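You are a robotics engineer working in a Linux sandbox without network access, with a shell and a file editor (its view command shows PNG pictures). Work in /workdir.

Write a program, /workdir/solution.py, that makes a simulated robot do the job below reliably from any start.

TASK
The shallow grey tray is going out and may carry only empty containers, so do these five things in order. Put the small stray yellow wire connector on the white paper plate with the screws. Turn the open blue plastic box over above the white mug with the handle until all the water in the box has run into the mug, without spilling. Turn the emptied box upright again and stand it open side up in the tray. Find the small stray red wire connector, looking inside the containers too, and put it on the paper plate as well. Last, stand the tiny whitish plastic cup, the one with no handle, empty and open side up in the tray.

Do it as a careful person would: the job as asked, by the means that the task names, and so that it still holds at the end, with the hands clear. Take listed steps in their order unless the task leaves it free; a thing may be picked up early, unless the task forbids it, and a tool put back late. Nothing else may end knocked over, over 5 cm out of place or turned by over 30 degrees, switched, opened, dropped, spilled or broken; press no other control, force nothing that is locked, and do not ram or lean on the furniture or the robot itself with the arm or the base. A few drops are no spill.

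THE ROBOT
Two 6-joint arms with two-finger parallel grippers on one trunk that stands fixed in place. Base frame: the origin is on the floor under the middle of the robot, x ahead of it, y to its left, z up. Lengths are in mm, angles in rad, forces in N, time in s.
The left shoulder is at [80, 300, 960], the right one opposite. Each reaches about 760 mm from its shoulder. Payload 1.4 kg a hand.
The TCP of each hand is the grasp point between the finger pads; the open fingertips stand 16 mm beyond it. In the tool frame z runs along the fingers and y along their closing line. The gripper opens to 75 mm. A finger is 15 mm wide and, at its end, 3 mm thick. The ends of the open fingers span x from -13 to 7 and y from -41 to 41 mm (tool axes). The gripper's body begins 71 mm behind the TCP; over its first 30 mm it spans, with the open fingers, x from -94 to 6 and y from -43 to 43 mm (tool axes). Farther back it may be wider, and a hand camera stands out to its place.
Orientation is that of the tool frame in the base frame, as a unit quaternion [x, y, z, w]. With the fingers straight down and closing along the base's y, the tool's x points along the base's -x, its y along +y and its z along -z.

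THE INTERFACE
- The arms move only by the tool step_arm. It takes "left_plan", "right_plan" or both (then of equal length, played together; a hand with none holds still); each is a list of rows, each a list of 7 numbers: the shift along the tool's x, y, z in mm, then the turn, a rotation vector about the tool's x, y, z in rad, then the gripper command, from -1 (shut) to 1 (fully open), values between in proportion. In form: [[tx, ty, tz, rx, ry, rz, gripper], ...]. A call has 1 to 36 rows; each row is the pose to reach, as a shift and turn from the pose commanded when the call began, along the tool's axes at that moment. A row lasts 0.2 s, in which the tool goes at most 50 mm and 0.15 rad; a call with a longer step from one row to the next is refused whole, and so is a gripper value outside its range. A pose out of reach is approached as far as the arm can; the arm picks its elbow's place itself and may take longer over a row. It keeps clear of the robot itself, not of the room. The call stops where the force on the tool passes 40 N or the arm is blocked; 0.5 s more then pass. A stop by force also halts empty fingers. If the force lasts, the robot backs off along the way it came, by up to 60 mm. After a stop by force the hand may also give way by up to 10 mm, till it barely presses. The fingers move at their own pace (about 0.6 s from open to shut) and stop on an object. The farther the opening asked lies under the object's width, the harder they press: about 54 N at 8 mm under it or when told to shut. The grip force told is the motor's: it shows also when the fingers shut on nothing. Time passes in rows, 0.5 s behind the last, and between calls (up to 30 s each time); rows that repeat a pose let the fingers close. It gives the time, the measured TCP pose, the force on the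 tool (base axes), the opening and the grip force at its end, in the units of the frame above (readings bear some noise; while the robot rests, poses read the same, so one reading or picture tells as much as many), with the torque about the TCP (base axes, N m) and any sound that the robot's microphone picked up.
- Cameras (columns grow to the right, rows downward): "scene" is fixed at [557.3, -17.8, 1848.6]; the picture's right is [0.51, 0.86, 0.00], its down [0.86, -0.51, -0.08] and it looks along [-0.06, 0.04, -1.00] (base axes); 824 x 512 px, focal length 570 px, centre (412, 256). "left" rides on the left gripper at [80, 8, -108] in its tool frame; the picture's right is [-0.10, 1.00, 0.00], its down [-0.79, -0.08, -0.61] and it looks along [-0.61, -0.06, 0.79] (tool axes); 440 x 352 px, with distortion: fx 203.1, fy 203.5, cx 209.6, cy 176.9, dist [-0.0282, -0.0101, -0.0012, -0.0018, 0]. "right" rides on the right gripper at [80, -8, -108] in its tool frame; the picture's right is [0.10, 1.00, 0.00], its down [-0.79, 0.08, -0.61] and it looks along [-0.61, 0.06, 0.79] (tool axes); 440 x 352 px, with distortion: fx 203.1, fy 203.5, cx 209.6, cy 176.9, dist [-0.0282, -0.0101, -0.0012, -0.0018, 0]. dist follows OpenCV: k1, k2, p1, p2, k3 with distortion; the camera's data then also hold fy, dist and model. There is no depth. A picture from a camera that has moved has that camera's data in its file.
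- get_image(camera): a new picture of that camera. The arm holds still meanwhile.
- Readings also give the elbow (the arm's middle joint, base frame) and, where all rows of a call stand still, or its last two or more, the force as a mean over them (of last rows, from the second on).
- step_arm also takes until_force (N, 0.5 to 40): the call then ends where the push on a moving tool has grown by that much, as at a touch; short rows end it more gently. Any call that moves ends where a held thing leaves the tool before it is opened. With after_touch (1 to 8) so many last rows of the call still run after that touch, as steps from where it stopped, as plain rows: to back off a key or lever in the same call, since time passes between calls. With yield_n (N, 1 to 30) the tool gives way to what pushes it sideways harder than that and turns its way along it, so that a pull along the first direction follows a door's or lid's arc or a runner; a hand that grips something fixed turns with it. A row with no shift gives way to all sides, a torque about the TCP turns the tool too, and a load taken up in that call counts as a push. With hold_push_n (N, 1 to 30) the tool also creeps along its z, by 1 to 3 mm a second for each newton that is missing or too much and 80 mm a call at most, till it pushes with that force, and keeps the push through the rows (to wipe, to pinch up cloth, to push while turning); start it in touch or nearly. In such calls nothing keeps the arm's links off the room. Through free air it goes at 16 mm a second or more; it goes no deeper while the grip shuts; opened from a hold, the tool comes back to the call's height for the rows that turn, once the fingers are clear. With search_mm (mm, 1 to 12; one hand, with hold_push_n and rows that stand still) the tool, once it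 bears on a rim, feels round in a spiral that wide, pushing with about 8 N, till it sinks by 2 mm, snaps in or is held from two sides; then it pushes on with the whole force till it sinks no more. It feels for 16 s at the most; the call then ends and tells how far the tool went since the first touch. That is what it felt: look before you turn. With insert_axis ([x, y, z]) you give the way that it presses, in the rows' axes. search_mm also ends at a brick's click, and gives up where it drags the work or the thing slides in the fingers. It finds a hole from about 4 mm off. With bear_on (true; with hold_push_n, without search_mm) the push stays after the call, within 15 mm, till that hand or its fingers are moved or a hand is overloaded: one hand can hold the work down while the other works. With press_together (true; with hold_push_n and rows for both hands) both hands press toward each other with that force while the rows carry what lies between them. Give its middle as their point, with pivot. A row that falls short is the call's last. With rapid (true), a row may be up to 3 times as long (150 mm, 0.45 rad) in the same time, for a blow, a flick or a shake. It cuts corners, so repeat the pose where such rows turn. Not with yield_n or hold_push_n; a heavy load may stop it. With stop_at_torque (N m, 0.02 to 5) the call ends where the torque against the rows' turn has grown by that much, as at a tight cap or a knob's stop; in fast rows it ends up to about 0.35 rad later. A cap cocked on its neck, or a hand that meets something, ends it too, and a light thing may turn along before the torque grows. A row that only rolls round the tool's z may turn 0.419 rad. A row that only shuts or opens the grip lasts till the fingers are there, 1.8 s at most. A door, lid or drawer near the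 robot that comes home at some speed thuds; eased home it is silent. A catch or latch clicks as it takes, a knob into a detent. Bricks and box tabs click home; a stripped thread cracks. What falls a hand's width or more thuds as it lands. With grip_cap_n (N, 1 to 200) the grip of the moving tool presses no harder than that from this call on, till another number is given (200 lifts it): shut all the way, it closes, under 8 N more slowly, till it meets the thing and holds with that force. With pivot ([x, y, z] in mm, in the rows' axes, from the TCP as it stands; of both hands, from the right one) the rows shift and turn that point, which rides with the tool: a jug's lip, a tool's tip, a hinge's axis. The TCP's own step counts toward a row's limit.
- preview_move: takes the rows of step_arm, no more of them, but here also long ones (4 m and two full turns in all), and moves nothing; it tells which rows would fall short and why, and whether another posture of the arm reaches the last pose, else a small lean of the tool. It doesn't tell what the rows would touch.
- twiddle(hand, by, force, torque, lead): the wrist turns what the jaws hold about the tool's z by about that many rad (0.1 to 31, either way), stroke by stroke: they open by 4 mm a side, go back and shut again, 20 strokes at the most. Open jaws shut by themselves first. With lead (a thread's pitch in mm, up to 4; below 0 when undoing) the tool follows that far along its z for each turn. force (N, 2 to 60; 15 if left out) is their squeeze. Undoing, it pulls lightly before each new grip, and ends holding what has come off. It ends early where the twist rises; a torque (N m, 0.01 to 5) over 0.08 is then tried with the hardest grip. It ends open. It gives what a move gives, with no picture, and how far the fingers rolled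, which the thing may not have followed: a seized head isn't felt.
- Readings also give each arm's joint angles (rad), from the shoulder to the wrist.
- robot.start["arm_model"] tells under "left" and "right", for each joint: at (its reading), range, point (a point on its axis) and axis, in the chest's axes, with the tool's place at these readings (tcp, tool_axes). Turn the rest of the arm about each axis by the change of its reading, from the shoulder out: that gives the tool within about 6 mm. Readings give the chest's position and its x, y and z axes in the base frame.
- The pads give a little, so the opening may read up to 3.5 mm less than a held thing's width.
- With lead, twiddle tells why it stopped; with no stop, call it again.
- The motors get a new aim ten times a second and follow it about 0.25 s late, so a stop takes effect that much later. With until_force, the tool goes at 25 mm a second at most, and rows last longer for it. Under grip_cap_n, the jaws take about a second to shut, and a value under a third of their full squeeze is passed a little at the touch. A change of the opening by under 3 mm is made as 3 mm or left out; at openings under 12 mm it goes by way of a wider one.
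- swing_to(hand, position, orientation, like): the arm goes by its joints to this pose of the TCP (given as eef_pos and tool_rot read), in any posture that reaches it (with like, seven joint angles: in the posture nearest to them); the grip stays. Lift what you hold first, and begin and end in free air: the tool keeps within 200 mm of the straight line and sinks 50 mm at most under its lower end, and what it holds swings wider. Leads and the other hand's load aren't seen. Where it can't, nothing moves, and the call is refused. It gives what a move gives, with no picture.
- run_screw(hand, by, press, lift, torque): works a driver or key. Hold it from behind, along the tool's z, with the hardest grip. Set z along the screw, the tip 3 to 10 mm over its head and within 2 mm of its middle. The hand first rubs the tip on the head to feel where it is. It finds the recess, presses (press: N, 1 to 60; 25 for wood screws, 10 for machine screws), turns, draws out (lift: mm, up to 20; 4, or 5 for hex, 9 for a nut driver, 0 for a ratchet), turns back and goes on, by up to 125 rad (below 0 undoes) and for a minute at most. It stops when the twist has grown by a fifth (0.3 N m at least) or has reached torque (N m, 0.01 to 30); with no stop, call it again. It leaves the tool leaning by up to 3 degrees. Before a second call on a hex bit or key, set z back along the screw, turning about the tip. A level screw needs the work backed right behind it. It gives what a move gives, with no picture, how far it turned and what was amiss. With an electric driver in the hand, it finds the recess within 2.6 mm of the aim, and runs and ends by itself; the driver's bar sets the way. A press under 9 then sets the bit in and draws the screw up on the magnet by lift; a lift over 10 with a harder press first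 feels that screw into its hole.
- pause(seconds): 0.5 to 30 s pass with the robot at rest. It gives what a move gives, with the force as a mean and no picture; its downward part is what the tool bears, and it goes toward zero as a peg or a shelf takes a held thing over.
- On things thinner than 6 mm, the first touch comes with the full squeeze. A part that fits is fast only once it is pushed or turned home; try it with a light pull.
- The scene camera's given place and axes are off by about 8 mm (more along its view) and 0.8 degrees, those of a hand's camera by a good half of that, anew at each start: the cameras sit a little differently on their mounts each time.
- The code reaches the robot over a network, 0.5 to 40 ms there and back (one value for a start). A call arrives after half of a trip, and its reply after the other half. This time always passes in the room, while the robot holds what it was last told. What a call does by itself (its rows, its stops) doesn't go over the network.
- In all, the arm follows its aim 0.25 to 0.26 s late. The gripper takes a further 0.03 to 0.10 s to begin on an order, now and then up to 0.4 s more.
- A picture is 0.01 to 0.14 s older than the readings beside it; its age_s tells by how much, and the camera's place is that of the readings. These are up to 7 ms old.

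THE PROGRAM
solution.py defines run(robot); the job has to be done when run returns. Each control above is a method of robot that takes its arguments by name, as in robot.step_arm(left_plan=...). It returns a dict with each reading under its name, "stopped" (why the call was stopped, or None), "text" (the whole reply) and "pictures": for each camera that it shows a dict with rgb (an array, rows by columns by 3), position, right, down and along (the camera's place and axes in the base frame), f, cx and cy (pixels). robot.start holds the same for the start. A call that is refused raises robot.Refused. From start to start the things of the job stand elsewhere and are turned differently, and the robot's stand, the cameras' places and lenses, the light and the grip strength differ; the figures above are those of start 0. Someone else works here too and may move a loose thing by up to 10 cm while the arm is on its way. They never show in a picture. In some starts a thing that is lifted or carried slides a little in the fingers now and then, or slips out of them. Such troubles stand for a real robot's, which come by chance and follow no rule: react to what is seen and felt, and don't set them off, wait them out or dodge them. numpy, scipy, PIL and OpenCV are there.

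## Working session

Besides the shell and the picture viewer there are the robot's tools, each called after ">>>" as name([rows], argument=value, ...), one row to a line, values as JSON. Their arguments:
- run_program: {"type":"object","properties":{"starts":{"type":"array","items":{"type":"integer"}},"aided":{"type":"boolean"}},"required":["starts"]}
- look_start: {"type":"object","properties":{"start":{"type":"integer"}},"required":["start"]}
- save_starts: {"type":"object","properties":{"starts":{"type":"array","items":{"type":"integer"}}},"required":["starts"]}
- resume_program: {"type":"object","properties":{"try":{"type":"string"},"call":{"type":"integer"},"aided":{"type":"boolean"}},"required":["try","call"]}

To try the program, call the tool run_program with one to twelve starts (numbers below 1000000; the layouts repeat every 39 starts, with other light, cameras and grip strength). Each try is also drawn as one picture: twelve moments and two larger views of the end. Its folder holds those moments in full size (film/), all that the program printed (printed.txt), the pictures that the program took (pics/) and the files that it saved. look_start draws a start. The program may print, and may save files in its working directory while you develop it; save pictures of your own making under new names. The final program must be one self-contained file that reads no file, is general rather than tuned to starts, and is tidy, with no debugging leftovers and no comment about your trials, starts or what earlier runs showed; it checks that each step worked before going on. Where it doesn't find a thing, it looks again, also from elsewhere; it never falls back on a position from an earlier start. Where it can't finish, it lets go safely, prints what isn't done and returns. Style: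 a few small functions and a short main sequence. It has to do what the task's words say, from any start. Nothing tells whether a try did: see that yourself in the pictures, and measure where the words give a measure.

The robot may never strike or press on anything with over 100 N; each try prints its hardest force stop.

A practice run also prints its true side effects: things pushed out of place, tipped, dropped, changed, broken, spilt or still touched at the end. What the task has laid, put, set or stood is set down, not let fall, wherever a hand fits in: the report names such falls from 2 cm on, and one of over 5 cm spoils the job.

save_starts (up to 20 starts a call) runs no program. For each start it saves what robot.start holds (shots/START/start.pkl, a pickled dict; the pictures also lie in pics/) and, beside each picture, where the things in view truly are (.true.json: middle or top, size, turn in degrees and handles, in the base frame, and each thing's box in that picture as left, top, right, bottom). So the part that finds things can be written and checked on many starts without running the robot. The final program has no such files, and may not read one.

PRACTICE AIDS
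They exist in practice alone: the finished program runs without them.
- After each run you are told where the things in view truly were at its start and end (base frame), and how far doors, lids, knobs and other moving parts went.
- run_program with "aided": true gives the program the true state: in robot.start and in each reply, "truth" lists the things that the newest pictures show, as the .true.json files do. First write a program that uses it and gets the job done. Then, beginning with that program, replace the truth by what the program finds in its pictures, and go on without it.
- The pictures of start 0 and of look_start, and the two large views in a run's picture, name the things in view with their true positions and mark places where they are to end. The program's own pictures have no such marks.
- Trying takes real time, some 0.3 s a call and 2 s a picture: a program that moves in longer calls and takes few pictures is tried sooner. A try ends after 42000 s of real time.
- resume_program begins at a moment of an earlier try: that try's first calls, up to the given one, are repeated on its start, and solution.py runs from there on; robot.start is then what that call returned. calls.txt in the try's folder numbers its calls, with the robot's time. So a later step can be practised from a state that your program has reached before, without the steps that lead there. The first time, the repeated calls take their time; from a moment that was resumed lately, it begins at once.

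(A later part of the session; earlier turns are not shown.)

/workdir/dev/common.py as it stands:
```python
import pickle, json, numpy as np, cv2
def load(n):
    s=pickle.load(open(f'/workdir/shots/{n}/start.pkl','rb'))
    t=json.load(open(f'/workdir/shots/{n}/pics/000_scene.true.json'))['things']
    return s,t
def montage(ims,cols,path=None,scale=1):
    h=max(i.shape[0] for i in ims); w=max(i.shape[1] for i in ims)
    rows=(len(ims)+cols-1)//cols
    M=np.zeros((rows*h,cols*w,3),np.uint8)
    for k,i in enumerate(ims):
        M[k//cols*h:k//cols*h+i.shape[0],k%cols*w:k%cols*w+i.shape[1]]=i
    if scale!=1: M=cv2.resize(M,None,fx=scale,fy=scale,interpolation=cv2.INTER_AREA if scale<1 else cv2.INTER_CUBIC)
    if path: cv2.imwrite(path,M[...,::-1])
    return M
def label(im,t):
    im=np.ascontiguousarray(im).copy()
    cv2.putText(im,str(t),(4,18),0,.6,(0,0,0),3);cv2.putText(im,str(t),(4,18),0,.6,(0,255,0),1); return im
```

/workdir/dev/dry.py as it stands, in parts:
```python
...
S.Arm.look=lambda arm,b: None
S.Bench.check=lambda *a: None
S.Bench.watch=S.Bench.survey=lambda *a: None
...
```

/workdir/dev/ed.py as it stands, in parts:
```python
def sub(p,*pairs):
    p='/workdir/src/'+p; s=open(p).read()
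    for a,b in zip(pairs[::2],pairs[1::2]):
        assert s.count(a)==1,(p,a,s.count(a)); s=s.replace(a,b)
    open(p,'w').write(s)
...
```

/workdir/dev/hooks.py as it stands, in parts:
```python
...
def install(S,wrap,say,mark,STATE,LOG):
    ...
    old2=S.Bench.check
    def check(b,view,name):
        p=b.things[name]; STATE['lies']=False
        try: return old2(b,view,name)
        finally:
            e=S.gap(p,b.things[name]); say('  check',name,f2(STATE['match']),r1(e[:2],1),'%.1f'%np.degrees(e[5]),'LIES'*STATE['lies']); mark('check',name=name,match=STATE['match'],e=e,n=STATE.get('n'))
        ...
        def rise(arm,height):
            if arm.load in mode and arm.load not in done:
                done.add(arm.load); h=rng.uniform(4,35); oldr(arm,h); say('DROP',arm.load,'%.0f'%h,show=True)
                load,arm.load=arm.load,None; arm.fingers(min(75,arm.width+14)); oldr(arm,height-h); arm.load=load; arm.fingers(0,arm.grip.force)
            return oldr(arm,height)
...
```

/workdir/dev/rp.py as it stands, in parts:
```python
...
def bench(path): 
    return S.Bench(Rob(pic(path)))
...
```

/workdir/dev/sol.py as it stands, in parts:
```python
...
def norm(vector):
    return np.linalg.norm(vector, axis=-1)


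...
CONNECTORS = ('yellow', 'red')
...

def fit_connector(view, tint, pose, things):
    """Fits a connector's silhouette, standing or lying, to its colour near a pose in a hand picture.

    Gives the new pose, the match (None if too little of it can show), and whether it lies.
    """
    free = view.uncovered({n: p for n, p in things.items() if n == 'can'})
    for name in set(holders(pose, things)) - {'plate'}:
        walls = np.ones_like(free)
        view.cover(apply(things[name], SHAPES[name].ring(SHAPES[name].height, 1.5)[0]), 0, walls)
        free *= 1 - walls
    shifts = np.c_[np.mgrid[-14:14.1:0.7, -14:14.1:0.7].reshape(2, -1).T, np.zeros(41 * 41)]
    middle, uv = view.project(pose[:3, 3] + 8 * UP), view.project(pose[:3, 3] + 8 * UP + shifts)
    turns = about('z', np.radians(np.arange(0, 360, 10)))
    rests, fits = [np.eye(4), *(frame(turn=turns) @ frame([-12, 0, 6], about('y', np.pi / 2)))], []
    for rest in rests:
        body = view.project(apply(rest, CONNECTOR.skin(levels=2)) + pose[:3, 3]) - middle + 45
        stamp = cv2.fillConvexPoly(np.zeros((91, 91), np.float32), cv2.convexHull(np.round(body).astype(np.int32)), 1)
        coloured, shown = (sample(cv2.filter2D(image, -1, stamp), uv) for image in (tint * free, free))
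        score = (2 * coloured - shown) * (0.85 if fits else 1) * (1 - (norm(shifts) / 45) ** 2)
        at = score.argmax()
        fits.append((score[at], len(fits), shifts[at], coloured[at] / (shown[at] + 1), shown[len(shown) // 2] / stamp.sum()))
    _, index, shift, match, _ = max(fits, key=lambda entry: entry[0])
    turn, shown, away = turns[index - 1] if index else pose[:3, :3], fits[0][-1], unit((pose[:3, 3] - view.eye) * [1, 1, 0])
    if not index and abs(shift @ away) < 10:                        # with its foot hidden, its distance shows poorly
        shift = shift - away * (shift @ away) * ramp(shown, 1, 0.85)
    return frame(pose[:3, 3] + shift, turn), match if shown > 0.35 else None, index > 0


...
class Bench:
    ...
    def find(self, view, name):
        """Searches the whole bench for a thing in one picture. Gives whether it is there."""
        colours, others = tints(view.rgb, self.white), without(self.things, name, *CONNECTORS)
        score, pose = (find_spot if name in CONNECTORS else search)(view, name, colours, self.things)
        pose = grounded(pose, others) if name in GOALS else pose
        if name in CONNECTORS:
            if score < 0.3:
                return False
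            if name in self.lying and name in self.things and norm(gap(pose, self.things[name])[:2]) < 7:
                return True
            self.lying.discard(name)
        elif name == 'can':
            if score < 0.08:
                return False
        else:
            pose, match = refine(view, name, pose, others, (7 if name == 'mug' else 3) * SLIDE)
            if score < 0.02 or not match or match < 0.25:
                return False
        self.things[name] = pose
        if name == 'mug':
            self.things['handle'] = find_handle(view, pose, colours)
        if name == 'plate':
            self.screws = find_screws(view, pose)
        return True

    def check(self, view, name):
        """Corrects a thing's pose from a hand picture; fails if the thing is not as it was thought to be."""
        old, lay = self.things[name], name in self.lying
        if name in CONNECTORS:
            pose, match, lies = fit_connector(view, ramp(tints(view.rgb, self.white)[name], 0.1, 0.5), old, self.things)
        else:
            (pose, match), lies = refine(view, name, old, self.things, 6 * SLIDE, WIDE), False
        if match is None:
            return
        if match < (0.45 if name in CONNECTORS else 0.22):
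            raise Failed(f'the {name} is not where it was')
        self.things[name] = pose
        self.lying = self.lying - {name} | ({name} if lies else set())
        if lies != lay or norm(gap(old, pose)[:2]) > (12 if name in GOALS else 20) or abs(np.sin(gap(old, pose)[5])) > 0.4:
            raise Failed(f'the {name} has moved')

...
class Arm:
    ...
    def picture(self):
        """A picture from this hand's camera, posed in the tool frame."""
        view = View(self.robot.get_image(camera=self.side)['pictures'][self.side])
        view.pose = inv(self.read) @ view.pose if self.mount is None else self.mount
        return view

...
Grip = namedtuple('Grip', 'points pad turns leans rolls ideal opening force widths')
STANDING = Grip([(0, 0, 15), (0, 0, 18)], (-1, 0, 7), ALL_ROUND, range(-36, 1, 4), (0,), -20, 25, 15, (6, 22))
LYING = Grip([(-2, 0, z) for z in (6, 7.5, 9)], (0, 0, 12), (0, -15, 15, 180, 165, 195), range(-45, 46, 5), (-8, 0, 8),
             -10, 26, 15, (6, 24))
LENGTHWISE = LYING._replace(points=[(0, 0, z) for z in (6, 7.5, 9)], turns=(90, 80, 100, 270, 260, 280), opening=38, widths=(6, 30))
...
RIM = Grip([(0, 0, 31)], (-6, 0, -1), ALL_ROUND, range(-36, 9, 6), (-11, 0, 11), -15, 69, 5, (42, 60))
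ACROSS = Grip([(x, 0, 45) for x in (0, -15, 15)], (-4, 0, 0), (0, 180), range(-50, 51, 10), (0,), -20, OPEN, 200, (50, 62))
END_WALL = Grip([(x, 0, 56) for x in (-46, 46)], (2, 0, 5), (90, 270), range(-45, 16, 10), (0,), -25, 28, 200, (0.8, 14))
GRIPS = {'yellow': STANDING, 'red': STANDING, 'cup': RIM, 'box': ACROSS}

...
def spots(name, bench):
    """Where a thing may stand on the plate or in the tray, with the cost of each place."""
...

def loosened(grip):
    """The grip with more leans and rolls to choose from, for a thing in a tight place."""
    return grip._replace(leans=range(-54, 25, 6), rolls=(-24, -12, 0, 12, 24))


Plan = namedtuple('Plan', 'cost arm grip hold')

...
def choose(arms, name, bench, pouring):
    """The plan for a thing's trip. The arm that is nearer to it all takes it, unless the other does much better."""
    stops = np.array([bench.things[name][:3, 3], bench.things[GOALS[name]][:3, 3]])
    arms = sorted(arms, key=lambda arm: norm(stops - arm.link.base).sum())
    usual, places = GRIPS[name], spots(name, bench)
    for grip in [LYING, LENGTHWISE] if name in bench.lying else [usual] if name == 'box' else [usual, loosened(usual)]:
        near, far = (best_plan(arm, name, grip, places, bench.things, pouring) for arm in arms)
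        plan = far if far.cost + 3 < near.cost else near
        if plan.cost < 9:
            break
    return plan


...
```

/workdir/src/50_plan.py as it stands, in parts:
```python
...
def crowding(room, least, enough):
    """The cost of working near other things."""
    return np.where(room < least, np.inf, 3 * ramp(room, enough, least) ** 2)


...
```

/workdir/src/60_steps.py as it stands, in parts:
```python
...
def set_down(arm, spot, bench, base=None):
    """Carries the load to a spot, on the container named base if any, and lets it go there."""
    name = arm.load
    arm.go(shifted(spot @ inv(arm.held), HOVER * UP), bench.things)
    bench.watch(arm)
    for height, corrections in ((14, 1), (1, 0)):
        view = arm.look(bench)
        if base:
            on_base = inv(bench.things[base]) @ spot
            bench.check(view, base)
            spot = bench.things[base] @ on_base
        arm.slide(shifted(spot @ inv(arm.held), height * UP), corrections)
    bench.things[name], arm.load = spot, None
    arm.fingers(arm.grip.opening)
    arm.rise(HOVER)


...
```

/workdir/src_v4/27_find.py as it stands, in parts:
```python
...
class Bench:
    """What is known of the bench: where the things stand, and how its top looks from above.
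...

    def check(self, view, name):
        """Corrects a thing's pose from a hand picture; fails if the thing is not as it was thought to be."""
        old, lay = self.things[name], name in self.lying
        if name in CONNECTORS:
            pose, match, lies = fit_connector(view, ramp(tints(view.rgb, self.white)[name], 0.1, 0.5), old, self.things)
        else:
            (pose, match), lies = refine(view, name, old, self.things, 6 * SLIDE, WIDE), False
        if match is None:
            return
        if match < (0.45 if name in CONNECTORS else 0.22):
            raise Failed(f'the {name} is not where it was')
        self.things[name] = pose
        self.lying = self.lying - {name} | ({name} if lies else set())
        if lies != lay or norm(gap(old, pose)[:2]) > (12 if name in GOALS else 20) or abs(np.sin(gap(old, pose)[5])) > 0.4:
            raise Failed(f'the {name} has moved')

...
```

```bash
cd /workdir/dev; python3 - <<'E'
from ed import *
sub('50_plan.py','''LYING = Grip(''','''TIGHT = {'leans': range(-54, 25, 6), 'rolls': (-24, -12, 0, 12, 24)}        # more to choose from, for a thing in a tight place
BY_THE_TIP = STANDING._replace(points=[(0, 0, 20), (3, 0, 20), (-3, 0, 20), (0, 3, 20), (0, -3, 20)], pad=(-1, 0, 11),
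                               opening=18, **TIGHT)
LYING = Grip(''',
'''GRIPS = {'yellow': STANDING, 'red': STANDING, 'cup': RIM, 'box': ACROSS}''',
'''GRIPS = {'box': [ACROSS], 'cup': [RIM, RIM._replace(**TIGHT)], **dict.fromkeys(CONNECTORS, [STANDING, BY_THE_TIP])}''',
'''def loosened(grip):
    """The grip with more leans and rolls to choose from, for a thing in a tight place."""
    return grip._replace(leans=range(-54, 25, 6), rolls=(-24, -12, 0, 12, 24))


''','')
sub('60_steps.py','''    usual, places = GRIPS[name], spots(name, bench)
    for grip in [LYING, LENGTHWISE] if name in bench.lying else [usual] if name == 'box' else [usual, loosened(usual)]:
''','''    places = spots(name, bench)
    for grip in [LYING, LENGTHWISE] if name in bench.lying else GRIPS[name]:
''')
sub('27_find.py','''def fit_connector(view, tint, pose, things):
    """Fits a connector's silhouette, standing or lying, to its colour near a pose in a hand picture.

    Gives the new pose, the match (None if too little of it can show), and whether it lies.
''','''def fit_connector(view, tint, pose, lay, things):
    """Fits a connector's silhouette, standing or lying, to its colour near a pose in a hand picture.

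    Gives the new pose, the match (None if too little of it can show), and whether it lies; in doubt, whether it lay.
''','(0.85 if fits else 1)','(1 if bool(fits) == lay else 0.85)',
"0.1, 0.5), old, self.things)","0.1, 0.5), old, lay, self.things)",
"self.things[name])[:2]) < 7:","self.things[name])[:2]) < 12:")
E
python3 build.py; grep -n "loosened\|GRIPS" sol.py; awk 'length>130' sol.py; export OMP_NUM_THREADS=1; python3 dry.py 0 2 16 | cut -c1-200; echo "lift yellow red quiet" > MODE; grep -n "Setback\|PICK\|check" ../runs/026_start2200/trace.txt | sed -n 1,40p | cut -c1-120
```

```text
1060:GRIPS = {'box': [ACROSS], 'cup': [RIM, RIM._replace(**TIGHT)], **dict.fromkeys(CONNECTORS, [STANDING, BY_THE_TIP])}
1325:    for grip in [LYING, LENGTHWISE] if name in bench.lying else GRIPS[name]:
LENGTHWISE = LYING._replace(points=[(0, 0, z) for z in (6, 7.5, 9)], turns=(90, 80, 100, 270, 260, 280), opening=38, widths=(6, 30))
        cost = crowding(norm(poses[:, None, :2, 3] - screws[:, :2]).min(1, initial=99), 10, 24) + crowding(78 - np.hypot(x, y), 8, 20)
 0 | y R 1.3 l-36 s0.45 | b L 2.6 l-50 s0.90 P 1.3 s0.13 e55 j5 67 t115 | r R 2.1 l-28 s0.17 | c R 0.7 l6 s0.21 7s
 2 | y R 2.5 l-36 s0.39 | bW L 1.8 l-25 s0.33 | b L 2.7 l-50 s0.99 P 1.7 s0.12 e62 j5 72 t115 | r R 4.7 l-36 s0.69 | c R 0.4 l-30 s0.62 5s
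16 | y R 0.4 l-24 s0.38 | b L 3.8 l-50 s0.44 P 1.2 s0.17 e65 j5 70 t115 | r R 1.4 l-32 s0.27 | c R 1.2 l0 s0.43 8s
4:12 11 PICK yellow right 0.4 (105 -28 0) open 25
7:15 28   check yellow 0.85 (0.0 -0.7) 0.0 
10:17 31   check yellow 0.83 (0.0 0.7) 0.0 
17:26 46 Setback: the yellow slipped out of the fingers.
20:29 54 PICK yellow right 0.4 (-45 -28 0) open 25
23:32 67   check yellow 0.94 (2.1 -0.7) 0.0 
26:37 73   check yellow 0.95 (0.0 0.0) 0.0 
33:47 87   check plate 0.36 (-5.7 -3.8) 0.0 
36:49 90   check plate 0.41 (7.0 1.9) 0.0 
41:54 102 PICK box left 4.1 (-0 -50 0) open 75.0
44:57 109   check box 0.45 (-0.1 -0.0) -0.2 
47:61 114   check box 0.41 (1.8 1.0) -1.9 
56:71 128   check mug 0.24 (-2.0 -1.9) 0.0 
59:73 134   check mug 0.41 (4.5 3.9) 0.0 
73:88 172   check tray 0.32 (-6.5 0.1) -0.8 
77:90 176   check tray 0.21 (0.0 0.0) 0.0 
78:90 176 Setback: the tray is not where it was.
84:96 187   check tray 0.46 (0.1 1.2) -0.4 
88:99 191   check tray 0.22 (0.0 0.0) 0.0 
89:99 191 Setback: the tray is not where it was.
101:111 214 PICK box left 0.2 (-0 -20 0) open 75.0
104:114 221   check box 0.57 (-0.1 0.1) -0.2 
107:117 224   check box 0.55 (0.0 0.7) -0.1 
116:124 236   check tray 0.64 (0.2 -0.5) -0.5 
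120:126 239   check tray 0.43 (-0.5 0.3) -0.2 
125:131 250 PICK red right 1.4 (90 -20 0) open 25
128:134 260   check red 0.90 (0.0 -1.4) 0.0 
131:137 264   check red 0.89 (-0.8 -1.1) 0.0 
138:146 279 Setback: the red slipped out of the fingers.
141:149 287 PICK red right inf None open 25
142:149 287 Setback: there is no way to take the red.
144:150 287 PICK red right inf None open 25
145:150 287 Setback: there is no way to take the red.
147:151 287 PICK red right inf None open 25
148:151 287 Setback: there is no way to take the red.
150:152 287 PICK red right inf None open 25
151:152 287 Setback: there is no way to take the red.
153:153 287 PICK red right inf None open 25
154:153 287 Setback: there is no way to take the red.
156:154 287 PICK red right inf None open 25
```

```bash
cd /workdir/dev; sed -n 28,100p ../runs/026_start2200/trace.txt | cut -c1-130; cat lv.py | head -40
```

```text
42 80  fingers (0, 15) 13.6 13.4
43 83  slide (-0.1 -1.0 -3.1) F (-0 0 -2)
44 83  look r 286 (-0.0 0.0 -0.2) 0.1 w 13.6
46 87  watch box 1.00, can 0.92, cup 1.03, mug 1.01, pla -, tra 1.02
47 87  look r 169 (0.1 4.6 3.2) 0.7 w 13.6
47 87   check plate 0.36 (-5.7 -3.8) 0.0 
48 90  slide (-0.4 0.3 -0.7) F (0 -0 2)
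49 90  look r 85 (-0.3 -0.4 1.6) 0.6 w 13.6
49 90   check plate 0.41 (7.0 1.9) 0.0 
50 92  slide (-0.1 -0.0 0.7) F (-6 -2 1)
51 94  fingers (25,) 24.6 0.1
52 96  slide (0.2 -0.9 -6.4) F (6 3 -2)
54 102 SURVEY pla 1.14/0.62, tra 1.11/0.63, box 1.00/0.59, mug 1.01/0.56, cup 1.52/0.47, can 0.35/-, yel 0.79/-, red 0.71/- blue 0
54 102 PICK box left 4.1 (-0 -50 0) open 75.0
56 109  watch box -, can 1.00, cup 1.01, mug 0.75, pla 1.00, tra 0.99
57 109  look l 175 (-0.0 -4.5 3.5) 1.2 w 75.0
57 109   check box 0.45 (-0.1 -0.0) -0.2 
60 114  slide (0.2 -0.4 -1.2) F (0 -1 -3)
61 114  look l 171 (0.2 -0.1 -0.8) 0.2 w 75.0
61 114   check box 0.41 (1.8 1.0) -1.9 
65 119  slide (2.1 0.7 0.2) F (5 -4 -3)
66 120  fingers (0, 200) 56.6 53.6
67 123  slide (-2.9 1.3 -5.7) F (1 -1 -3)
68 123   gauge 0.61 (-1.1 0.3 -0.3) (-0.0 -0.6 1.0) tilt 2
68 123  look l 91 (-1.3 0.1 -0.1) 0.7 w 56.6
70 128  watch can 1.00, cup 1.02, mug 0.99, pla 1.00, tra 1.03
71 128   gauge 0.55 (1.9 -0.2 0.6) (-0.9 3.2 -0.4) tilt 3
71 128  look l 139 (1.5 3.2 -1.3) 0.8 w 56.6
71 128   check mug 0.24 (-2.0 -1.9) 0.0 
73 134   gauge 0.60 (-2.8 0.4 -0.8) (0.9 -4.5 0.3) tilt 16
73 134  look l 154 (0.1 -0.3 -1.9) 0.4 w 56.6
73 134   check mug 0.41 (4.5 3.9) 0.0 
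75 138   gauge 0.61 (-0.3 -0.0 -0.4) (-0.0 -0.7 -0.3) tilt 38
75 138  look l 190 (0.9 0.8 -0.6) 0.2 w 56.6
77 143   gauge 0.61 (0.3 -0.4 0.1) (0.5 0.1 0.2) tilt 58
77 143  look l 186 (0.3 -1.1 -0.2) 0.1 w 56.6
79 148   gauge 0.52 (0.6 0.3 0.1) (-0.4 0.7 -0.1) tilt 77
79 148  look l 153 (-0.5 -0.5 -0.8) 0.4 w 56.4
81 152   gauge 0.50 (0.2 0.1 -0.2) (-0.1 0.3 0.0) tilt 96
81 152  look l 135 (-0.7 -1.2 0.1) 0.3 w 56.4
85 168   gauge 0.55 (0.9 0.4 1.0) (-0.9 2.3 0.2) tilt 3
85 168  look l 146 (0.7 0.5 -0.1) 0.2 w 56.4
87 172  watch can 0.98, cup 1.04, mug 0.81, pla 0.99, tra 1.05
88 172   gauge 0.65 (0.8 -0.7 0.0) (0.7 0.9 0.1) tilt 1
88 172  look l 31 (0.0 0.0 0.0) 0.0 w 56.4
88 172   check tray 0.32 (-6.5 0.1) -0.8 
89 176  slide (0.6 0.6 0.5) F (0 -1 0)
90 176   gauge 0.62 (-0.4 -0.3 0.1) (0.3 -0.3 0.3) tilt 0
90 176  look l 53 (-1.7 -0.6 -0.5) 1.4 w 56.4
90 176   check tray 0.21 (0.0 0.0) 0.0 
90 176 Setback: the tray is not where it was.
91 178  slide (-2.0 1.4 -3.3) F (1 1 -4)
93 183 SURVEY pla 1.12/0.63, tra 0.46/0.60 MOVED 6, mug 1.01/0.56, cup 1.64/0.50, can 0.32/-, yel 0.78/-, red 0.70/- 
95 187  watch can 0.96, cup 1.03, mug 1.00, pla 0.99, tra 1.01
96 187   gauge 0.63 (0.3 0.4 -0.1) (-0.3 0.1 -0.3) tilt 0
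96 187  look l 48 (1.8 -3.6 0.6) 1.0 w 56.4
96 187   check tray 0.46 (0.1 1.2) -0.4 
98 191  slide (-1.1 1.1 -2.4) F (2 -6 -2)
99 191   gauge 0.70 (-0.1 -0.3 0.0) (0.2 -0.0 0.0) tilt 0
99 191  look l 63 (2.4 -1.5 0.4) 0.9 w 56.4
99 191   check tray 0.22 (0.0 0.0) 0.0 
99 191 Setback: the tray is not where it was.
100 193  slide (-0.4 0.1 0.5) F (-1 -1 -2)
103 201  watch can 0.97, cup 1.01, mug 0.54, pla 0.99, tra 0.90
104 201   gauge 0.63 (-1.3 0.4 -0.4) (0.0 -2.2 -0.3) tilt 2
104 201  look l 96 (-0.3 0.2 0.1) 0.4 w 56.4
105 204  slide (-0.6 -0.2 -0.5) F (-3 2 1)
106 204   gauge 0.29 (-1.6 -0.2 -0.2) (0.2 -1.4 -0.0) tilt 2
106 204  look l 89 (1.2 -1.0 -0.0) 0.8 w 56.4
107 206  slide (0.9 0.0 2.2) F (-2 0 2)
108 207  fingers (75.0,) 75.0 0.1
109 210  slide (-1.3 -0.2 -2.5) F (0 1 -2)
111 214 SURVEY pla 1.14/0.63, tra 1.11/0.63, box 1.04/0.58, mug 1.01/0.56, cup 1.51/0.47, can 0.34/-, yel 0.79/-, red 0.71/- blue 
import pickle,sys,cv2,numpy as np
import sol as S
from common import montage,label
tiles=[]; states={}
for run,name,when in(('2000','red',-1),('2003','yellow',-1),('2012','red',-1),('2018','yellow',-1),('2006','red',4),('2021','red',-1)):
    L=pickle.load(open(f'/workdir/runs/021_start{run}/log.pkl','rb')); sv=[]; lying=set()
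    for k,a,r in L:
        if k=='get_image' and a['camera']=='scene': pic=r['pictures']['scene']
        if k=='mark' and a=='survey': sv.append((pic,r))
    pic,r=sv[when]; v=S.View(pic); v.pose=r['cam']; p=sv[-1][1]['things'][name]; states[run]=(name,r['things'],r['screws'])
    c=v.project(p[:3,3]+8*S.UP); im=cv2.resize(cv2.getRectSubPix(v.rgb,(90,90),tuple(map(float,c))),None,fx=2,fy=2,interpolation=cv2.INTER_CUBIC)
    e=(v.project(S.apply(p,np.array([[-13,0,7],[13,0,7.]])))-c)*2+89.5; cv2.line(im,*[tuple(map(int,x)) for x in e],(0,255,0),1); tiles.append(label(im,run))
montage(tiles,6,'/workdir/out/a.png'); pickle.dump(states,open('/tmp/states.pkl','wb'))
```

```bash
cd /workdir/dev; python3 - <<'E'
from ed import *
sub('27_find.py','''    def check(self, view, name):
        """Corrects a thing's pose from a hand picture; fails if the thing is not as it was thought to be."""
''','''    def check(self, view, name, again=False):
        """Corrects a thing's pose from a hand picture; fails if the thing is not as it was thought to be.

        When it is checked again from very near, little of it shows, and a poor match is no news.
        """
''','''        if match is None:
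            return
        if match < (0.45 if name in CONNECTORS else 0.22):
''','''        least = 0.45 if name in CONNECTORS else 0.22
        if match is None or (again and match < least):
            return
        if match < least:
''')
sub('60_steps.py','''            bench.check(view, base)
''','''            bench.check(view, base, again=not corrections)
''')
sub('50_plan.py','''LENGTHWISE = LYING._replace(points=[(0, 0, z) for z in (6, 7.5, 9)], turns=(90, 80, 100, 270, 260, 280), opening=38, widths=(6, 30))
''','''LENGTHWISE = LYING._replace(points=[(0, 0, z) for z in (6, 7.5, 9)], turns=(90, 80, 100, 270, 260, 280),
                            opening=38, widths=(6, 30))
''','''        cost = crowding(norm(poses[:, None, :2, 3] - screws[:, :2]).min(1, initial=99), 10, 24) + crowding(78 - np.hypot(x, y), 8, 20)
''','''        cost = crowding(norm(poses[:, None, :2, 3] - screws[:, :2]).min(1, initial=99), 10, 24)
        cost += crowding(78 - np.hypot(x, y), 8, 20)
''')
s=open('hooks.py').read()
s=s.replace('def check(b,view,name):','def check(b,view,name,**k):').replace('return old2(b,view,name)','return old2(b,view,name,**k)').replace('rng.uniform(4,35)','rng.uniform(22,38)')
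open('hooks.py','w').write(s)
s=open('dry.py').read().replace('S.Bench.check=lambda *a: None','S.Bench.check=lambda *a,**k: None'); open('dry.py','w').write(s)
E
python3 build.py; OMP_NUM_THREADS=1 python3 dry.py 0 | cut -c1-200; cat MODE; cat ../solution.py
```

```text
 0 | y R 1.3 l-36 s0.45 | b L 2.6 l-50 s0.90 P 1.3 s0.13 e55 j5 67 t115 | r R 2.1 l-28 s0.17 | c R 0.7 l6 s0.21 7s
lift yellow red quiet
import sys; sys.path.insert(0,'/workdir/dev')
from harness import run
```

>>> run_program(starts=[2200,2206,2221,2224,2227,2230,2233,2236])

```text
start 2200: the program ran to its end; ended at 339 s after 156 calls; force stops 0; side effects: none; picture: runs/027_start2200/film.png
truly, at the start (base frame, mm): wire connector middle [389.0, 7.0, 764.0], turned 135.0 degrees; paper plate middle [574.0, -157.0, 757.0], turned 135.0 degrees; single outlet box middle [507.0, 240.0, 783.0], turned 161.0 degrees; mug middle [558.0, 110.0, 795.0], turned -147.0 degrees; fixings tray middle [389.0, 7.0, 767.0], turned 135.0 degrees; wire connector middle [264.0, -196.0, 764.0], turned 135.0 degrees; small cup middle [264.0, -196.0, 763.0], turned 135.0 degrees; drink can middle [357.0, -199.0, 808.0], turned 150.0 degrees; wooden stake middle [464.0, -396.0, 755.0], turned 141.0 degrees; cleated plank top middle [416.0, -254.0, 719.0], turned 135.0 degrees; wooden stake middle [370.0, -478.0, 755.0], turned 138.0 degrees; wood screw middle [523.0, -180.0, 756.0], turned 135.0 degrees; wood screw middle [568.0, -199.0, 756.0], turned 150.0 degrees; wood screw middle [544.0, -152.0, 756.0], turned 125.0 degrees; wood screw middle [588.0, -171.0, 756.0], turned 140.0 degrees; layout sheet middle [624.0, 360.0, 748.0], its own corners [[796.0, 400.0, 748.0], [628.0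, 536.0, 745.0], [453.0, 320.0, 748.0], [620.0, 184.0, 744.0]], 100% lying open
truly, at the end (base frame, mm): wire connector middle [541.0, -111.0, 765.0], turned 175.0 degrees; paper plate middle [574.0, -157.0, 757.0], turned 135.0 degrees; single outlet box middle [350.0, 42.0, 786.0], turned 135.0 degrees; mug middle [558.0, 110.0, 795.0], turned -147.0 degrees; fixings tray middle [389.0, 7.0, 767.0], turned 135.0 degrees; wire connector middle [590.0, -114.0, 765.0], turned 60.0 degrees; small cup middle [404.0, -39.0, 767.0], turned -17.0 degrees; wooden stake middle [370.0, -478.0, 755.0], turned 138.0 degrees; cleated plank top middle [416.0, -254.0, 719.0], turned 135.0 degrees; wooden stake middle [464.0, -396.0, 755.0], turned 141.0 degrees
20 37 DROP yellow 36
23 43 Setback: the yellow slipped out of the fingers.
31 69 Setback: the yellow is not where it was.
36 90 Setback: the can seems to have moved.
106 239 DROP red 35
109 244 Setback: the red slipped out of the fingers.
156 338 The job is done.
156 338 real 1221

start 2206: the program ran to its end; ended at 328 s after 155 calls; force stops 0; side effects: none; picture: runs/027_start2206/film.png
truly, at the start (base frame, mm): wire connector middle [424.0, 42.0, 764.0], turned 135.0 degrees; paper plate middle [610.0, -122.0, 757.0], turned 135.0 degrees; single outlet box middle [468.0, 218.0, 782.0], turned 82.0 degrees; mug middle [576.0, 130.0, 795.0], turned 73.0 degrees; fixings tray middle [424.0, 42.0, 767.0], turned 135.0 degrees; wire connector middle [299.0, -161.0, 764.0], turned 135.0 degrees; small cup middle [299.0, -161.0, 763.0], turned 135.0 degrees; drink can middle [393.0, -164.0, 808.0], turned 150.0 degrees; wooden stake middle [499.0, -360.0, 755.0], turned 141.0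 degrees; cleated plank top middle [451.0, -218.0, 719.0], turned 135.0 degrees; wooden stake middle [405.0, -443.0, 755.0], turned 138.0 degrees; wood screw middle [559.0, -144.0, 756.0], turned 135.0 degrees; wood screw middle [603.0, -163.0, 756.0], turned 150.0 degrees; wood screw middle [579.0, -117.0, 756.0], turned 125.0 degrees; work glove middle [155.0, -199.0, 754.0]; wood screw middle [624.0, -136.0, 756.0], turned 140.0 degrees
truly, at the end (base frame, mm): wire connector middle [557.0, -122.0, 759.0], turned 134.0 degrees; paper plate middle [610.0, -122.0, 757.0], turned 135.0 degrees; single outlet box middle [386.0, 76.0, 786.0], turned 135.0 degrees; mug middle [576.0, 130.0, 795.0], turned 73.0 degrees; fixings tray middle [424.0, 42.0, 767.0], turned 135.0 degrees; wire connector middle [599.0, -182.0, 765.0], turned 46.0 degrees; small cup middle [441.0, 13.0, 767.0], turned -76.0 degrees; wooden stake middle [405.0, -443.0, 755.0], turned 138.0 degrees
23 39 DROP yellow 31
26 44 Setback: the yellow slipped out of the fingers.
32 64 Setback: the yellow has moved.
103 222 DROP red 25
106 227 Setback: the red slipped out of the fingers.
155 328 The job is done.
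155 328 real 1173

start 2221: the program ran to its end; ended at 679 s after 300 calls; force stops 0; side effects: dose cup is still touched; ebox1 was dropped, not set down; single outlet box was let fall 8 cm into its place; picture: runs/027_start2221/film.png
truly, at the start (base frame, mm): wire connector middle [424.0, 42.0, 764.0], turned 135.0 degrees; paper plate middle [610.0, -122.0, 757.0], turned 135.0 degrees; single outlet box middle [533.0, 188.0, 782.0], turned -40.0 degrees; mug middle [600.0, 93.0, 795.0], turned -45.0 degrees; fixings tray middle [424.0, 42.0, 767.0], turned 135.0 degrees; wire connector middle [299.0, -161.0, 764.0], turned 135.0 degrees; small cup middle [299.0, -161.0, 763.0], turned 135.0 degrees; drink can middle [393.0, -164.0, 808.0], turned 150.0 degrees; wooden stake middle [499.0, -360.0, 755.0], turned 141.0 degrees; cleated plank top middle [451.0, -218.0, 719.0], turned 135.0 degrees; wooden stake middle [405.0, -443.0, 755.0], turned 138.0 degrees; wood screw middle [559.0, -144.0, 756.0], turned 135.0 degrees; wood screw middle [603.0, -163.0, 756.0], turned 150.0 degrees; wood screw middle [579.0, -117.0, 756.0], turned 125.0 degrees; work glove middle [155.0, -199.0, 754.0]; wood screw middle [624.0, -136.0, 756.0], turned 140.0 degrees
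truly, at the end (base frame, mm): wire connector middle [598.0, -71.0, 765.0], turned 105.0 degrees; paper plate middle [610.0, -122.0, 757.0], turned 135.0 degrees; single outlet box middle [389.0, 78.0, 786.0], turned 135.0 degrees; mug middle [600.0, 93.0, 795.0], turned -45.0 degrees; fixings tray middle [424.0, 43.0, 767.0], turned 135.0 degrees; wire connector middle [255.0, -648.0, 1016.0], turned -124.0 degrees; small cup middle [250.0, -651.0, 1023.0], turned -53.0 degrees; wooden stake middle [405.0, -443.0, 755.0], turned 138.0 degrees
26 42 DROP yellow 32
29 48 Setback: the yellow slipped out of the fingers.
111 218   ! stopped in row 5 (left hand): the held thing left the tool; the commanded pose is now the measured one ['stopped in row 5 (left hand): the held thing left the tool; the commanded pose is now the measured one']
111 218 Setback: the box slipped out of the fingers.
147 296 DROP red 35
150 302 Setback: the red slipped out of the fingers.
156 317 Setback: the red has moved.
160 336 Setback: the can seems to have moved.
186 436 Setback: the right arm did not arrive (it fell short).
201 470 Setback: there is no way to take the red.
300 679 Not done: the red to the plate; the cup to the tray.
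300 679 real 2300

start 2224: the program ran to its end; ended at 395 s after 194 calls; force stops 1, the hardest at 93 N; side effects: none; picture: runs/027_start2224/film.png
truly, at the start (base frame, mm): wire connector middle [460.0, 7.0, 764.0], turned 135.0 degrees; paper plate middle [645.0, -157.0, 757.0], turned 135.0 degrees; single outlet box middle [564.0, 185.0, 782.0], turned 157.0 degrees; mug middle [608.0, 85.0, 795.0], turned -133.0 degrees; fixings tray middle [460.0, 7.0, 767.0], turned 135.0 degrees; wire connector middle [334.0, -196.0, 764.0], turned 135.0 degrees; small cup middle [334.0, -196.0, 763.0], turned 135.0 degrees; drink can middle [428.0, -199.0, 808.0], turned 150.0 degrees; cleated plank top middle [487.0, -254.0, 719.0], turned 135.0 degrees; wooden stake middle [535.0, -396.0, 755.0], turned 141.0 degrees; wooden stake middle [440.0, -478.0, 755.0], turned 138.0 degrees; work glove middle [191.0, -235.0, 754.0]; wood screw middle [594.0, -180.0, 756.0], turned 135.0 degrees; wood screw middle [639.0, -199.0, 756.0], turned 150.0 degrees; wood screw middle [614.0, -152.0, 756.0], turned 125.0 degrees; wood screw middle [659.0, -171.0, 756.0], turned 140.0 degrees
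truly, at the end (base frame, mm): wire connector middle [611.0, -116.0, 765.0], turned 129.0 degrees; paper plate middle [645.0, -157.0, 757.0], turned 135.0 degrees; single outlet box middle [428.0, 70.0, 786.0], turned 125.0 degrees; mug middle [608.0, 85.0, 795.0], turned -133.0 degrees; fixings tray middle [458.0, 23.0, 767.0], turned 125.0 degrees; wire connector middle [596.0, -156.0, 765.0], turned -104.0 degrees; small cup middle [479.0, -22.0, 767.0], turned 141.0 degrees; wooden stake middle [440.0, -478.0, 755.0], turned 138.0 degrees; cleated plank top middle [487.0, -254.0, 719.0], turned 135.0 degrees
3 N']
133 267   ! None ['stops so far: 1, the hardest at 93 N']
134 268   ! None ['stops so far: 1, the hardest at 93 N']
135 270   ! None ['stops so far: 1, the hardest at 93 N']
136 276   ! None ['stops so far: 1, the hardest at 93 N']
138 285   ! None ['stops so far: 1, the hardest at 93 N']
141 288   ! None ['stops so far: 1, the hardest at 93 N']
143 291   ! None ['stops so far: 1, the hardest at 93 N']
144 293   ! None ['stops so far: 1, the hardest at 93 N']
145 295   ! None ['stops so far: 1, the hardest at 93 N']
145 295 DROP red 33
146 296   ! None ['stops so far: 1, the hardest at 93 N']
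147 298   ! None ['stops so far: 1, the hardest at 93 N']
148 301   ! None ['stops so far: 1, the hardest at 93 N']
148 301 Setback: the red slipped out of the fingers.
149 302   ! None ['stops so far: 1, the hardest at 93 N']
150 309   ! None ['stops so far: 1, the hardest at 93 N']
152 316   ! None ['stops so far: 1, the hardest at 93 N']
155 319   ! None ['stops so far: 1, the hardest at 93 N']
157 322   ! None ['stops so far: 1, the hardest at 93 N']
158 324   ! None ['stops so far: 1, the hardest at 93 N']
159 327   ! None ['stops so far: 1, the hardest at 93 N']
161 335   ! None ['stops so far: 1, the hardest at 93 N']
164 338   ! None ['stops so far: 1, the hardest at 93 N']
166 340   ! None ['stops so far: 1, the hardest at 93 N']
167 342   ! None ['stops so far: 1, the hardest at 93 N']
168 344   ! None ['stops so far: 1, the hardest at 93 N']
169 349   ! None ['stops so far: 1, the hardest at 93 N']
171 359   ! None ['stops so far: 1, the hardest at 93 N']
172 360   ! None ['stops so far: 1, the hardest at 93 N']
175 363   ! None ['stops so far: 1, the hardest at 93 N']
177 365   ! None ['stops so far: 1, the hardest at 93 N']
178 366   ! None ['stops so far: 1, the hardest at 93 N']
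179 367   ! None ['stops so far: 1, the hardest at 93 N']
180 368   ! None ['stops so far: 1, the hardest at 93 N']
181 370   ! None ['stops so far: 1, the hardest at 93 N']
182 373   ! None ['stops so far: 1, the hardest at 93 N']
184 377   ! None ['stops so far: 1, the hardest at 93 N']
187 380   ! None ['stops so far: 1, the hardest at 93 N']
188 381   ! None ['stops so far: 1, the hardest at 93 N']
190 384   ! None ['stops so far: 1, the hardest at 93 N']
191 385   ! None ['stops so far: 1, the hardest at 93 N']
192 387   ! None ['stops so far: 1, the hardest at 93 N']
193 395   ! None ['stops so far: 1, the hardest at 93 N']
194 395 The job is done.
194 395 real 1405

start 2227: the program ran to its end; ended at 345 s after 164 calls; force stops 0; side effects: none; picture: runs/027_start2227/film.png
truly, at the start (base frame, mm): wire connector middle [389.0, 7.0, 764.0], turned 135.0 degrees; paper plate middle [574.0, -157.0, 757.0], turned 135.0 degrees; single outlet box middle [404.0, 197.0, 782.0], turned -84.0 degrees; mug middle [534.0, 111.0, 795.0], turned 13.0 degrees; fixings tray middle [389.0, 7.0, 767.0], turned 135.0 degrees; wire connector middle [264.0, -196.0, 764.0], turned 135.0 degrees; small cup middle [264.0, -196.0, 763.0], turned 135.0 degrees; drink can middle [357.0, -199.0, 808.0], turned 150.0 degrees; wooden stake middle [464.0, -396.0, 755.0], turned 141.0 degrees; cleated plank top middle [416.0, -254.0, 719.0], turned 135.0 degrees; wooden stake middle [370.0, -478.0, 755.0], turned 138.0 degrees; wood screw middle [523.0, -180.0, 756.0], turned 135.0 degrees; wood screw middle [568.0, -199.0, 756.0], turned 150.0 degrees; wood screw middle [544.0, -152.0, 756.0], turned 125.0 degrees; wood screw middle [588.0, -171.0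, 756.0], turned 140.0 degrees; layout sheet middle [624.0, 360.0, 748.0], its own corners [[796.0, 400.0, 748.0], [628.0, 536.0, 745.0], [453.0, 320.0, 747.0], [620.0, 184.0, 744.0]], 100% lying open
truly, at the end (base frame, mm): wire connector middle [577.0, -116.0, 765.0], turned 43.0 degrees; paper plate middle [574.0, -157.0, 757.0], turned 135.0 degrees; single outlet box middle [352.0, 42.0, 786.0], turned -47.0 degrees; mug middle [534.0, 111.0, 795.0], turned 13.0 degrees; fixings tray middle [389.0, 7.0, 767.0], turned 135.0 degrees; wire connector middle [536.0, -111.0, 765.0], turned 93.0 degrees; small cup middle [407.0, -37.0, 767.0], turned 5.0 degrees; wooden stake middle [370.0, -478.0, 755.0], turned 138.0 degrees; cleated plank top middle [416.0, -254.0, 719.0], turned 135.0 degrees; wooden stake middle [464.0, -396.0, 755.0], turned 141.0 degrees
21 37 DROP yellow 28
24 43 Setback: the yellow slipped out of the fingers.
38 81 Setback: the cup seems to have moved.
117 253 DROP red 36
120 258 Setback: the red slipped out of the fingers.
164 345 The job is done.
164 345 real 1256

start 2230: the program ran to its end; ended at 265 s after 125 calls; force stops 0; side effects: none; picture: runs/027_start2230/film.png
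truly, at the start (base frame, mm): wire connector middle [424.0, 42.0, 764.0], turned 135.0 degrees; paper plate middle [610.0, -122.0, 757.0], turned 135.0 degrees; single outlet box middle [470.0, 201.0, 782.0], turned -45.0 degrees; mug middle [580.0, 115.0, 795.0], turned 32.0 degrees; fixings tray middle [424.0, 42.0, 767.0], turned 135.0 degrees; wire connector middle [299.0, -161.0, 764.0], turned 135.0 degrees; small cup middle [299.0, -161.0, 763.0], turned 135.0 degrees; drink can middle [393.0, -164.0, 808.0], turned 150.0 degrees; wooden stake middle [499.0, -360.0, 755.0], turned 141.0 degrees; cleated plank top middle [451.0, -218.0, 719.0], turned 135.0 degrees; wooden stake middle [405.0, -443.0, 755.0], turned 138.0 degrees; wood screw middle [559.0, -144.0, 756.0], turned 135.0 degrees; wood screw middle [603.0, -163.0, 756.0], turned 150.0 degrees; wood screw middle [579.0, -117.0, 756.0], turned 125.0 degrees; work glove middle [155.0, -199.0, 754.0]; wood screw middle [624.0, -136.0, 756.0], turned 140.0 degrees
truly, at the end (base frame, mm): wire connector middle [579.0, -79.0, 765.0], turned -165.0 degrees; paper plate middle [610.0, -122.0, 757.0], turned 135.0 degrees; single outlet box middle [384.0, 74.0, 786.0], turned -46.0 degrees; mug middle [580.0, 115.0, 795.0], turned 32.0 degrees; fixings tray middle [424.0, 42.0, 767.0], turned 135.0 degrees; wire connector middle [295.0, -172.0, 766.0], turned 143.0 degrees; small cup middle [299.0, -162.0, 763.0], turned 135.0 degrees; wooden stake middle [405.0, -443.0, 755.0], turned 138.0 degrees
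24 39 DROP yellow 22
27 45 Setback: the yellow slipped out of the fingers.
99 195 DROP red 35
102 200 Setback: the red slipped out of the fingers.
108 220 Setback: the red has moved.
110 226 Setback: there is no way to take the red.
125 226 Not done: the red to the plate; the cup to the tray.
125 226 real 1013

start 2233: the program ran to its end; ended at 485 s after 203 calls; force stops 0; side effects: none; picture: runs/027_start2233/film.png
truly, at the start (base frame, mm): wire connector middle [424.0, 42.0, 764.0], turned 135.0 degrees; paper plate middle [610.0, -122.0, 757.0], turned 135.0 degrees; single outlet box middle [462.0, 208.0, 782.0], turned 60.0 degrees; mug middle [578.0, 133.0, 795.0], turned -62.0 degrees; fixings tray middle [424.0, 42.0, 767.0], turned 135.0 degrees; wire connector middle [299.0, -161.0, 764.0], turned 135.0 degrees; small cup middle [299.0, -161.0, 763.0], turned 135.0 degrees; drink can middle [393.0, -164.0, 808.0], turned 150.0 degrees; wooden stake middle [499.0, -360.0, 755.0], turned 141.0 degrees; cleated plank top middle [451.0, -218.0, 719.0], turned 135.0 degrees; wooden stake middle [405.0, -443.0, 755.0], turned 138.0 degrees; wood screw middle [559.0, -144.0, 756.0], turned 135.0 degrees; wood screw middle [603.0, -163.0, 756.0], turned 150.0 degrees; wood screw middle [579.0, -117.0, 756.0], turned 125.0 degrees; work glove middle [155.0, -199.0, 754.0]; wood screw middle [624.0, -136.0, 756.0], turned 140.0 degrees
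truly, at the end (base frame, mm): wire connector middle [607.0, -75.0, 765.0], turned 151.0 degrees; paper plate middle [610.0, -122.0, 757.0], turned 135.0 degrees; single outlet box middle [384.0, 77.0, 786.0], turned 136.0 degrees; mug middle [578.0, 133.0, 795.0], turned -62.0 degrees; fixings tray middle [424.0, 42.0, 767.0], turned 135.0 degrees; wire connector middle [550.0, -113.0, 765.0], turned -106.0 degrees; small cup middle [437.0, 3.0, 767.0], turned 136.0 degrees; wooden stake middle [405.0, -443.0, 755.0], turned 138.0 degrees; cleated plank top middle [451.0, -218.0, 719.0], turned 135.0 degrees
18 34 Setback: the yellow has moved.
62 173 DROP yellow 29
65 178 Setback: the yellow slipped out of the fingers.
154 387 DROP red 32
157 392 Setback: the red slipped out of the fingers.
203 485 The job is done.
203 485 real 1456

start 2236: the program ran to its end; ended at 346 s after 160 calls; force stops 0; side effects: none; picture: runs/027_start2236/film.png
truly, at the start (base frame, mm): wire connector middle [389.0, 7.0, 764.0], turned 135.0 degrees; paper plate middle [574.0, -157.0, 757.0], turned 135.0 degrees; single outlet box middle [539.0, 241.0, 783.0], turned 165.0 degrees; mug middle [608.0, 63.0, 795.0], turned -47.0 degrees; fixings tray middle [389.0, 7.0, 767.0], turned 135.0 degrees; wire connector middle [264.0, -196.0, 764.0], turned 135.0 degrees; small cup middle [264.0, -196.0, 763.0], turned 135.0 degrees; drink can middle [357.0, -199.0, 808.0], turned 150.0 degrees; wooden stake middle [464.0, -396.0, 755.0], turned 141.0 degrees; cleated plank top middle [416.0, -254.0, 719.0], turned 135.0 degrees; wooden stake middle [370.0, -478.0, 755.0], turned 138.0 degrees; wood screw middle [523.0, -180.0, 756.0], turned 135.0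 degrees; wood screw middle [568.0, -199.0, 756.0], turned 150.0 degrees; wood screw middle [544.0, -152.0, 756.0], turned 125.0 degrees; wood screw middle [588.0, -171.0, 756.0], turned 140.0 degrees; layout sheet middle [624.0, 360.0, 748.0], its own corners [[796.0, 400.0, 748.0], [628.0, 536.0, 745.0], [453.0, 320.0, 747.0], [620.0, 184.0, 744.0]], 100% lying open
truly, at the end (base frame, mm): wire connector middle [591.0, -110.0, 759.0], turned 69.0 degrees; paper plate middle [574.0, -157.0, 757.0], turned 135.0 degrees; single outlet box middle [355.0, 33.0, 786.0], turned -31.0 degrees; mug middle [608.0, 63.0, 795.0], turned -47.0 degrees; fixings tray middle [389.0, 7.0, 767.0], turned 135.0 degrees; wire connector middle [547.0, -106.0, 765.0], turned -135.0 degrees; small cup middle [434.0, -7.0, 767.0], turned -180.0 degrees; wooden stake middle [370.0, -478.0, 755.0], turned 138.0 degrees; cleated plank top middle [416.0, -254.0, 719.0], turned 135.0 degrees; wooden stake middle [464.0, -396.0, 755.0], turned 141.0 degrees
14 29 Setback: the cup seems to have moved.
27 62 DROP yellow 23
30 68 Setback: the yellow slipped out of the fingers.
36 87 Setback: the yellow has moved.
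115 256 DROP red 29
118 261 Setback: the red slipped out of the fingers.
160 346 The job is done.
160 346 real 1242
```

```bash
cd /workdir/runs; grep -v "stops so far" 027_start2224/trace.txt | awk '/PICK box/{p=1} p' | head -75 | cut -c1-150; grep -m3 "stops so far" 027_start2224/trace.txt | cut -c1-400
```

```text
74 144 PICK box left 2.2 (-90 -25 0) open 28
76 152  watch box -, can 0.99, cup 1.01, mug 1.04, pla 0.99, tra 1.00
77 152  look l 195 (1.6 7.3 -2.5) 0.9 w 28.4
77 152   check box 0.48 (0.3 -0.5) 0.7 
81 158  slide (1.3 -0.2 2.2) F (-1 0 -2)
82 158  look l 202 (-0.1 -1.1 -0.3) 0.4 w 28.4
82 158   check box 0.47 (0.3 0.4) 0.4 
84 161  slide (0.5 -0.9 0.1) F (-3 1 1)
85 162  fingers (0, 200) 2.4 54.8
86 164  slide (-4.4 0.6 -10.0) F (0 1 -4)
87 164   gauge 0.37 (-0.4 1.5 3.6) (-1.2 0.1 -0.6) tilt 2
87 164  look l 132 (0.1 -0.0 -0.4) 0.1 w 2.4
89 173  watch can 1.00, cup 1.02, mug 0.82, pla 0.98, tra 1.01
90 173   gauge 0.46 (0.1 -0.5 -0.8) (0.4 -0.3 0.1) tilt 0
90 173  look l 110 (1.4 -0.4 1.2) 1.6 w 2.4
92 177  slide (-0.6 0.1 -2.0) F (1 -0 -1)
93 177   gauge 0.51 (0.1 -0.4 -0.5) (0.4 -0.2 0.3) tilt 1
93 177  look l 130 (1.3 -0.2 -0.3) 0.3 w 2.4
94 179  slide (0.2 -1.6 -0.1) F (4 -0 -1)
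95 180  fingers (28,) 27.5 0.0
96 182  slide (0.9 1.6 1.4) F (1 -0 -2)
98 189 SURVEY pla 1.15/0.60, tra 1.17/0.60, box 1.01/0.58, mug 1.03/0.56, cup 1.65/0.46, can 0.40/-, yel 0.70/-, red 0.58/- blue 0.00
98 189 PICK box left 2.7 (180 -50 0) open 75.0
100 197  watch box 1.03, can 0.99, cup 1.00, mug 0.93, pla 1.00, tra 1.00
101 197  look l 237 (-2.0 0.7 -3.3) 0.5 w 75.0
101 197   check box 0.51 (1.7 -0.6) 0.2 
103 200  slide (0.0 0.3 0.4) F (1 2 3)
104 200  look l 218 (0.1 0.1 0.1) 0.2 w 75.0
104 200   check box 0.52 (0.2 -0.3) 0.1 
105 203  slide (-1.0 -0.2 -0.0) F (0 1 2)
106 204  fingers (0, 200) 56.5 55.4
107 207  slide (-6.0 1.3 -9.5) F (0 -0 -4)
108 207   gauge 0.53 (-1.7 -0.7 0.9) (0.6 -2.2 -0.3) tilt 1
108 207  look l 160 (-0.1 -0.4 -0.8) 0.0 w 56.5
110 212  watch can 0.99, cup 1.01, mug 0.98, pla 0.97, tra 1.05
111 212   gauge 0.51 (-1.5 0.4 -0.7) (-0.5 -2.3 0.2) tilt 2
111 212  look l 82 (-0.1 -0.8 0.9) 0.9 w 56.5
111 212   check mug 0.46 (3.2 -4.6) 0.0 
113 217   gauge 0.39 (0.9 0.2 -0.1) (-0.1 1.1 -0.2) tilt 19
113 217  look l 116 (0.3 1.0 0.1) 0.3 w 56.5
113 217   check mug 0.41 (-1.7 0.2) 0.0 
115 221   gauge 0.40 (-0.4 0.1 0.2) (-0.3 -0.7 -0.1) tilt 38
115 221  look l 139 (-0.7 -0.2 0.7) 0.4 w 56.5
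117 226   gauge 0.48 (1.2 -0.4 0.2) (0.6 1.7 0.2) tilt 58
117 226  look l 136 (-0.1 -0.7 0.6) 0.3 w 56.5
119 230   gauge 0.38 (0.0 0.0 0.2) (-0.1 0.1 0.1) tilt 77
119 230  look l 157 (-0.1 -0.5 0.8) 0.1 w 56.3
121 235   gauge 0.51 (2.4 -0.6 1.2) (1.0 4.9 0.1) tilt 99
121 235  look l 170 (1.2 -1.3 0.2) 0.3 w 56.3
125 251   gauge 0.52 (-1.6 0.3 -1.2) (-0.4 -3.5 -0.1) tilt 3
125 251  look l 64 (-2.0 -0.1 -1.3) 0.3 w 56.3
128 261  watch can 1.04, cup 0.99, mug 0.92, pla 0.98, tra 1.01
129 261   gauge 0.62 (1.1 0.3 1.8) (-1.0 2.3 0.3) tilt 2
129 261  look l 85 (-0.2 3.1 -2.1) 1.8 w 56.3
129 261   check tray 0.33 (0.5 0.1) -0.3 
131 265  slide (1.7 -1.3 -1.3) F (2 -3 -3)
132 265   gauge 0.55 (-0.6 -0.7 0.8) (0.2 0.6 -0.3) tilt 1
132 265  look l 82 (1.1 -1.5 0.5) 0.5 w 56.3
132 265   check tray 0.44 (0.2 -0.5) -0.6 
133 267  slide (-1.1 1.7 1.0) F (0 0 1)
134 268  fingers (75.0,) 75.0 0.0
135 270  slide (2.5 0.2 1.8) F (-0 2 -4)
137 276 SURVEY pla 1.13/0.60, tra 0.82/0.55, box 0.97/0.53 MOVED 9, mug 1.04/0.55 MOVED 4, cup 1.67/0.46, can 0.39/-, yel 0.68/-, red 0.58/- blue 0.76
137 276 PICK red right 1.9 (90 -28 0) open 25
139 285  watch box 1.00, can 0.61, cup -, mug 0.99, pla 1.00, tra 1.00
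140 285  look r 153 (1.7 -0.7 -0.9) 0.2 w 25.1
140 285   check red 0.86 (0.7 -3.9) 0.0 
141 288  slide (0.2 0.9 0.6) F (1 0 2)
142 288  look r 115 (0.5 0.3 -0.3) 0.2 w 25.1
142 288   check red 0.92 (-0.3 -0.0) 0.0 
143 291  slide (0.5 -0.4 -1.2) F (-0 1 2)
144 293  fingers (0, 15) 13.0 13.0
145 295  slide (-0.4 0.6 0.7) F (-0 1 -2)
145 295 DROP red 33
146 296  fingers (27.0,) 27.1 0.1
47 93   ! stopped in row 2 (right hand): the force on the tool passed its limit at 93 N (the readings are from after the stop); the commanded pose is now the measured one ['stops so far: 1, the hardest at 93 N', 'stopped in row 2 (right hand): the force on the tool passed its limit at 93 N (the readings are from after the stop); the commanded pose is now the measured one']
48 95   ! None ['stops so far: 1, the hardest at 93 N']
49 102   ! None ['stops so far: 1, the hardest at 93 N']
```

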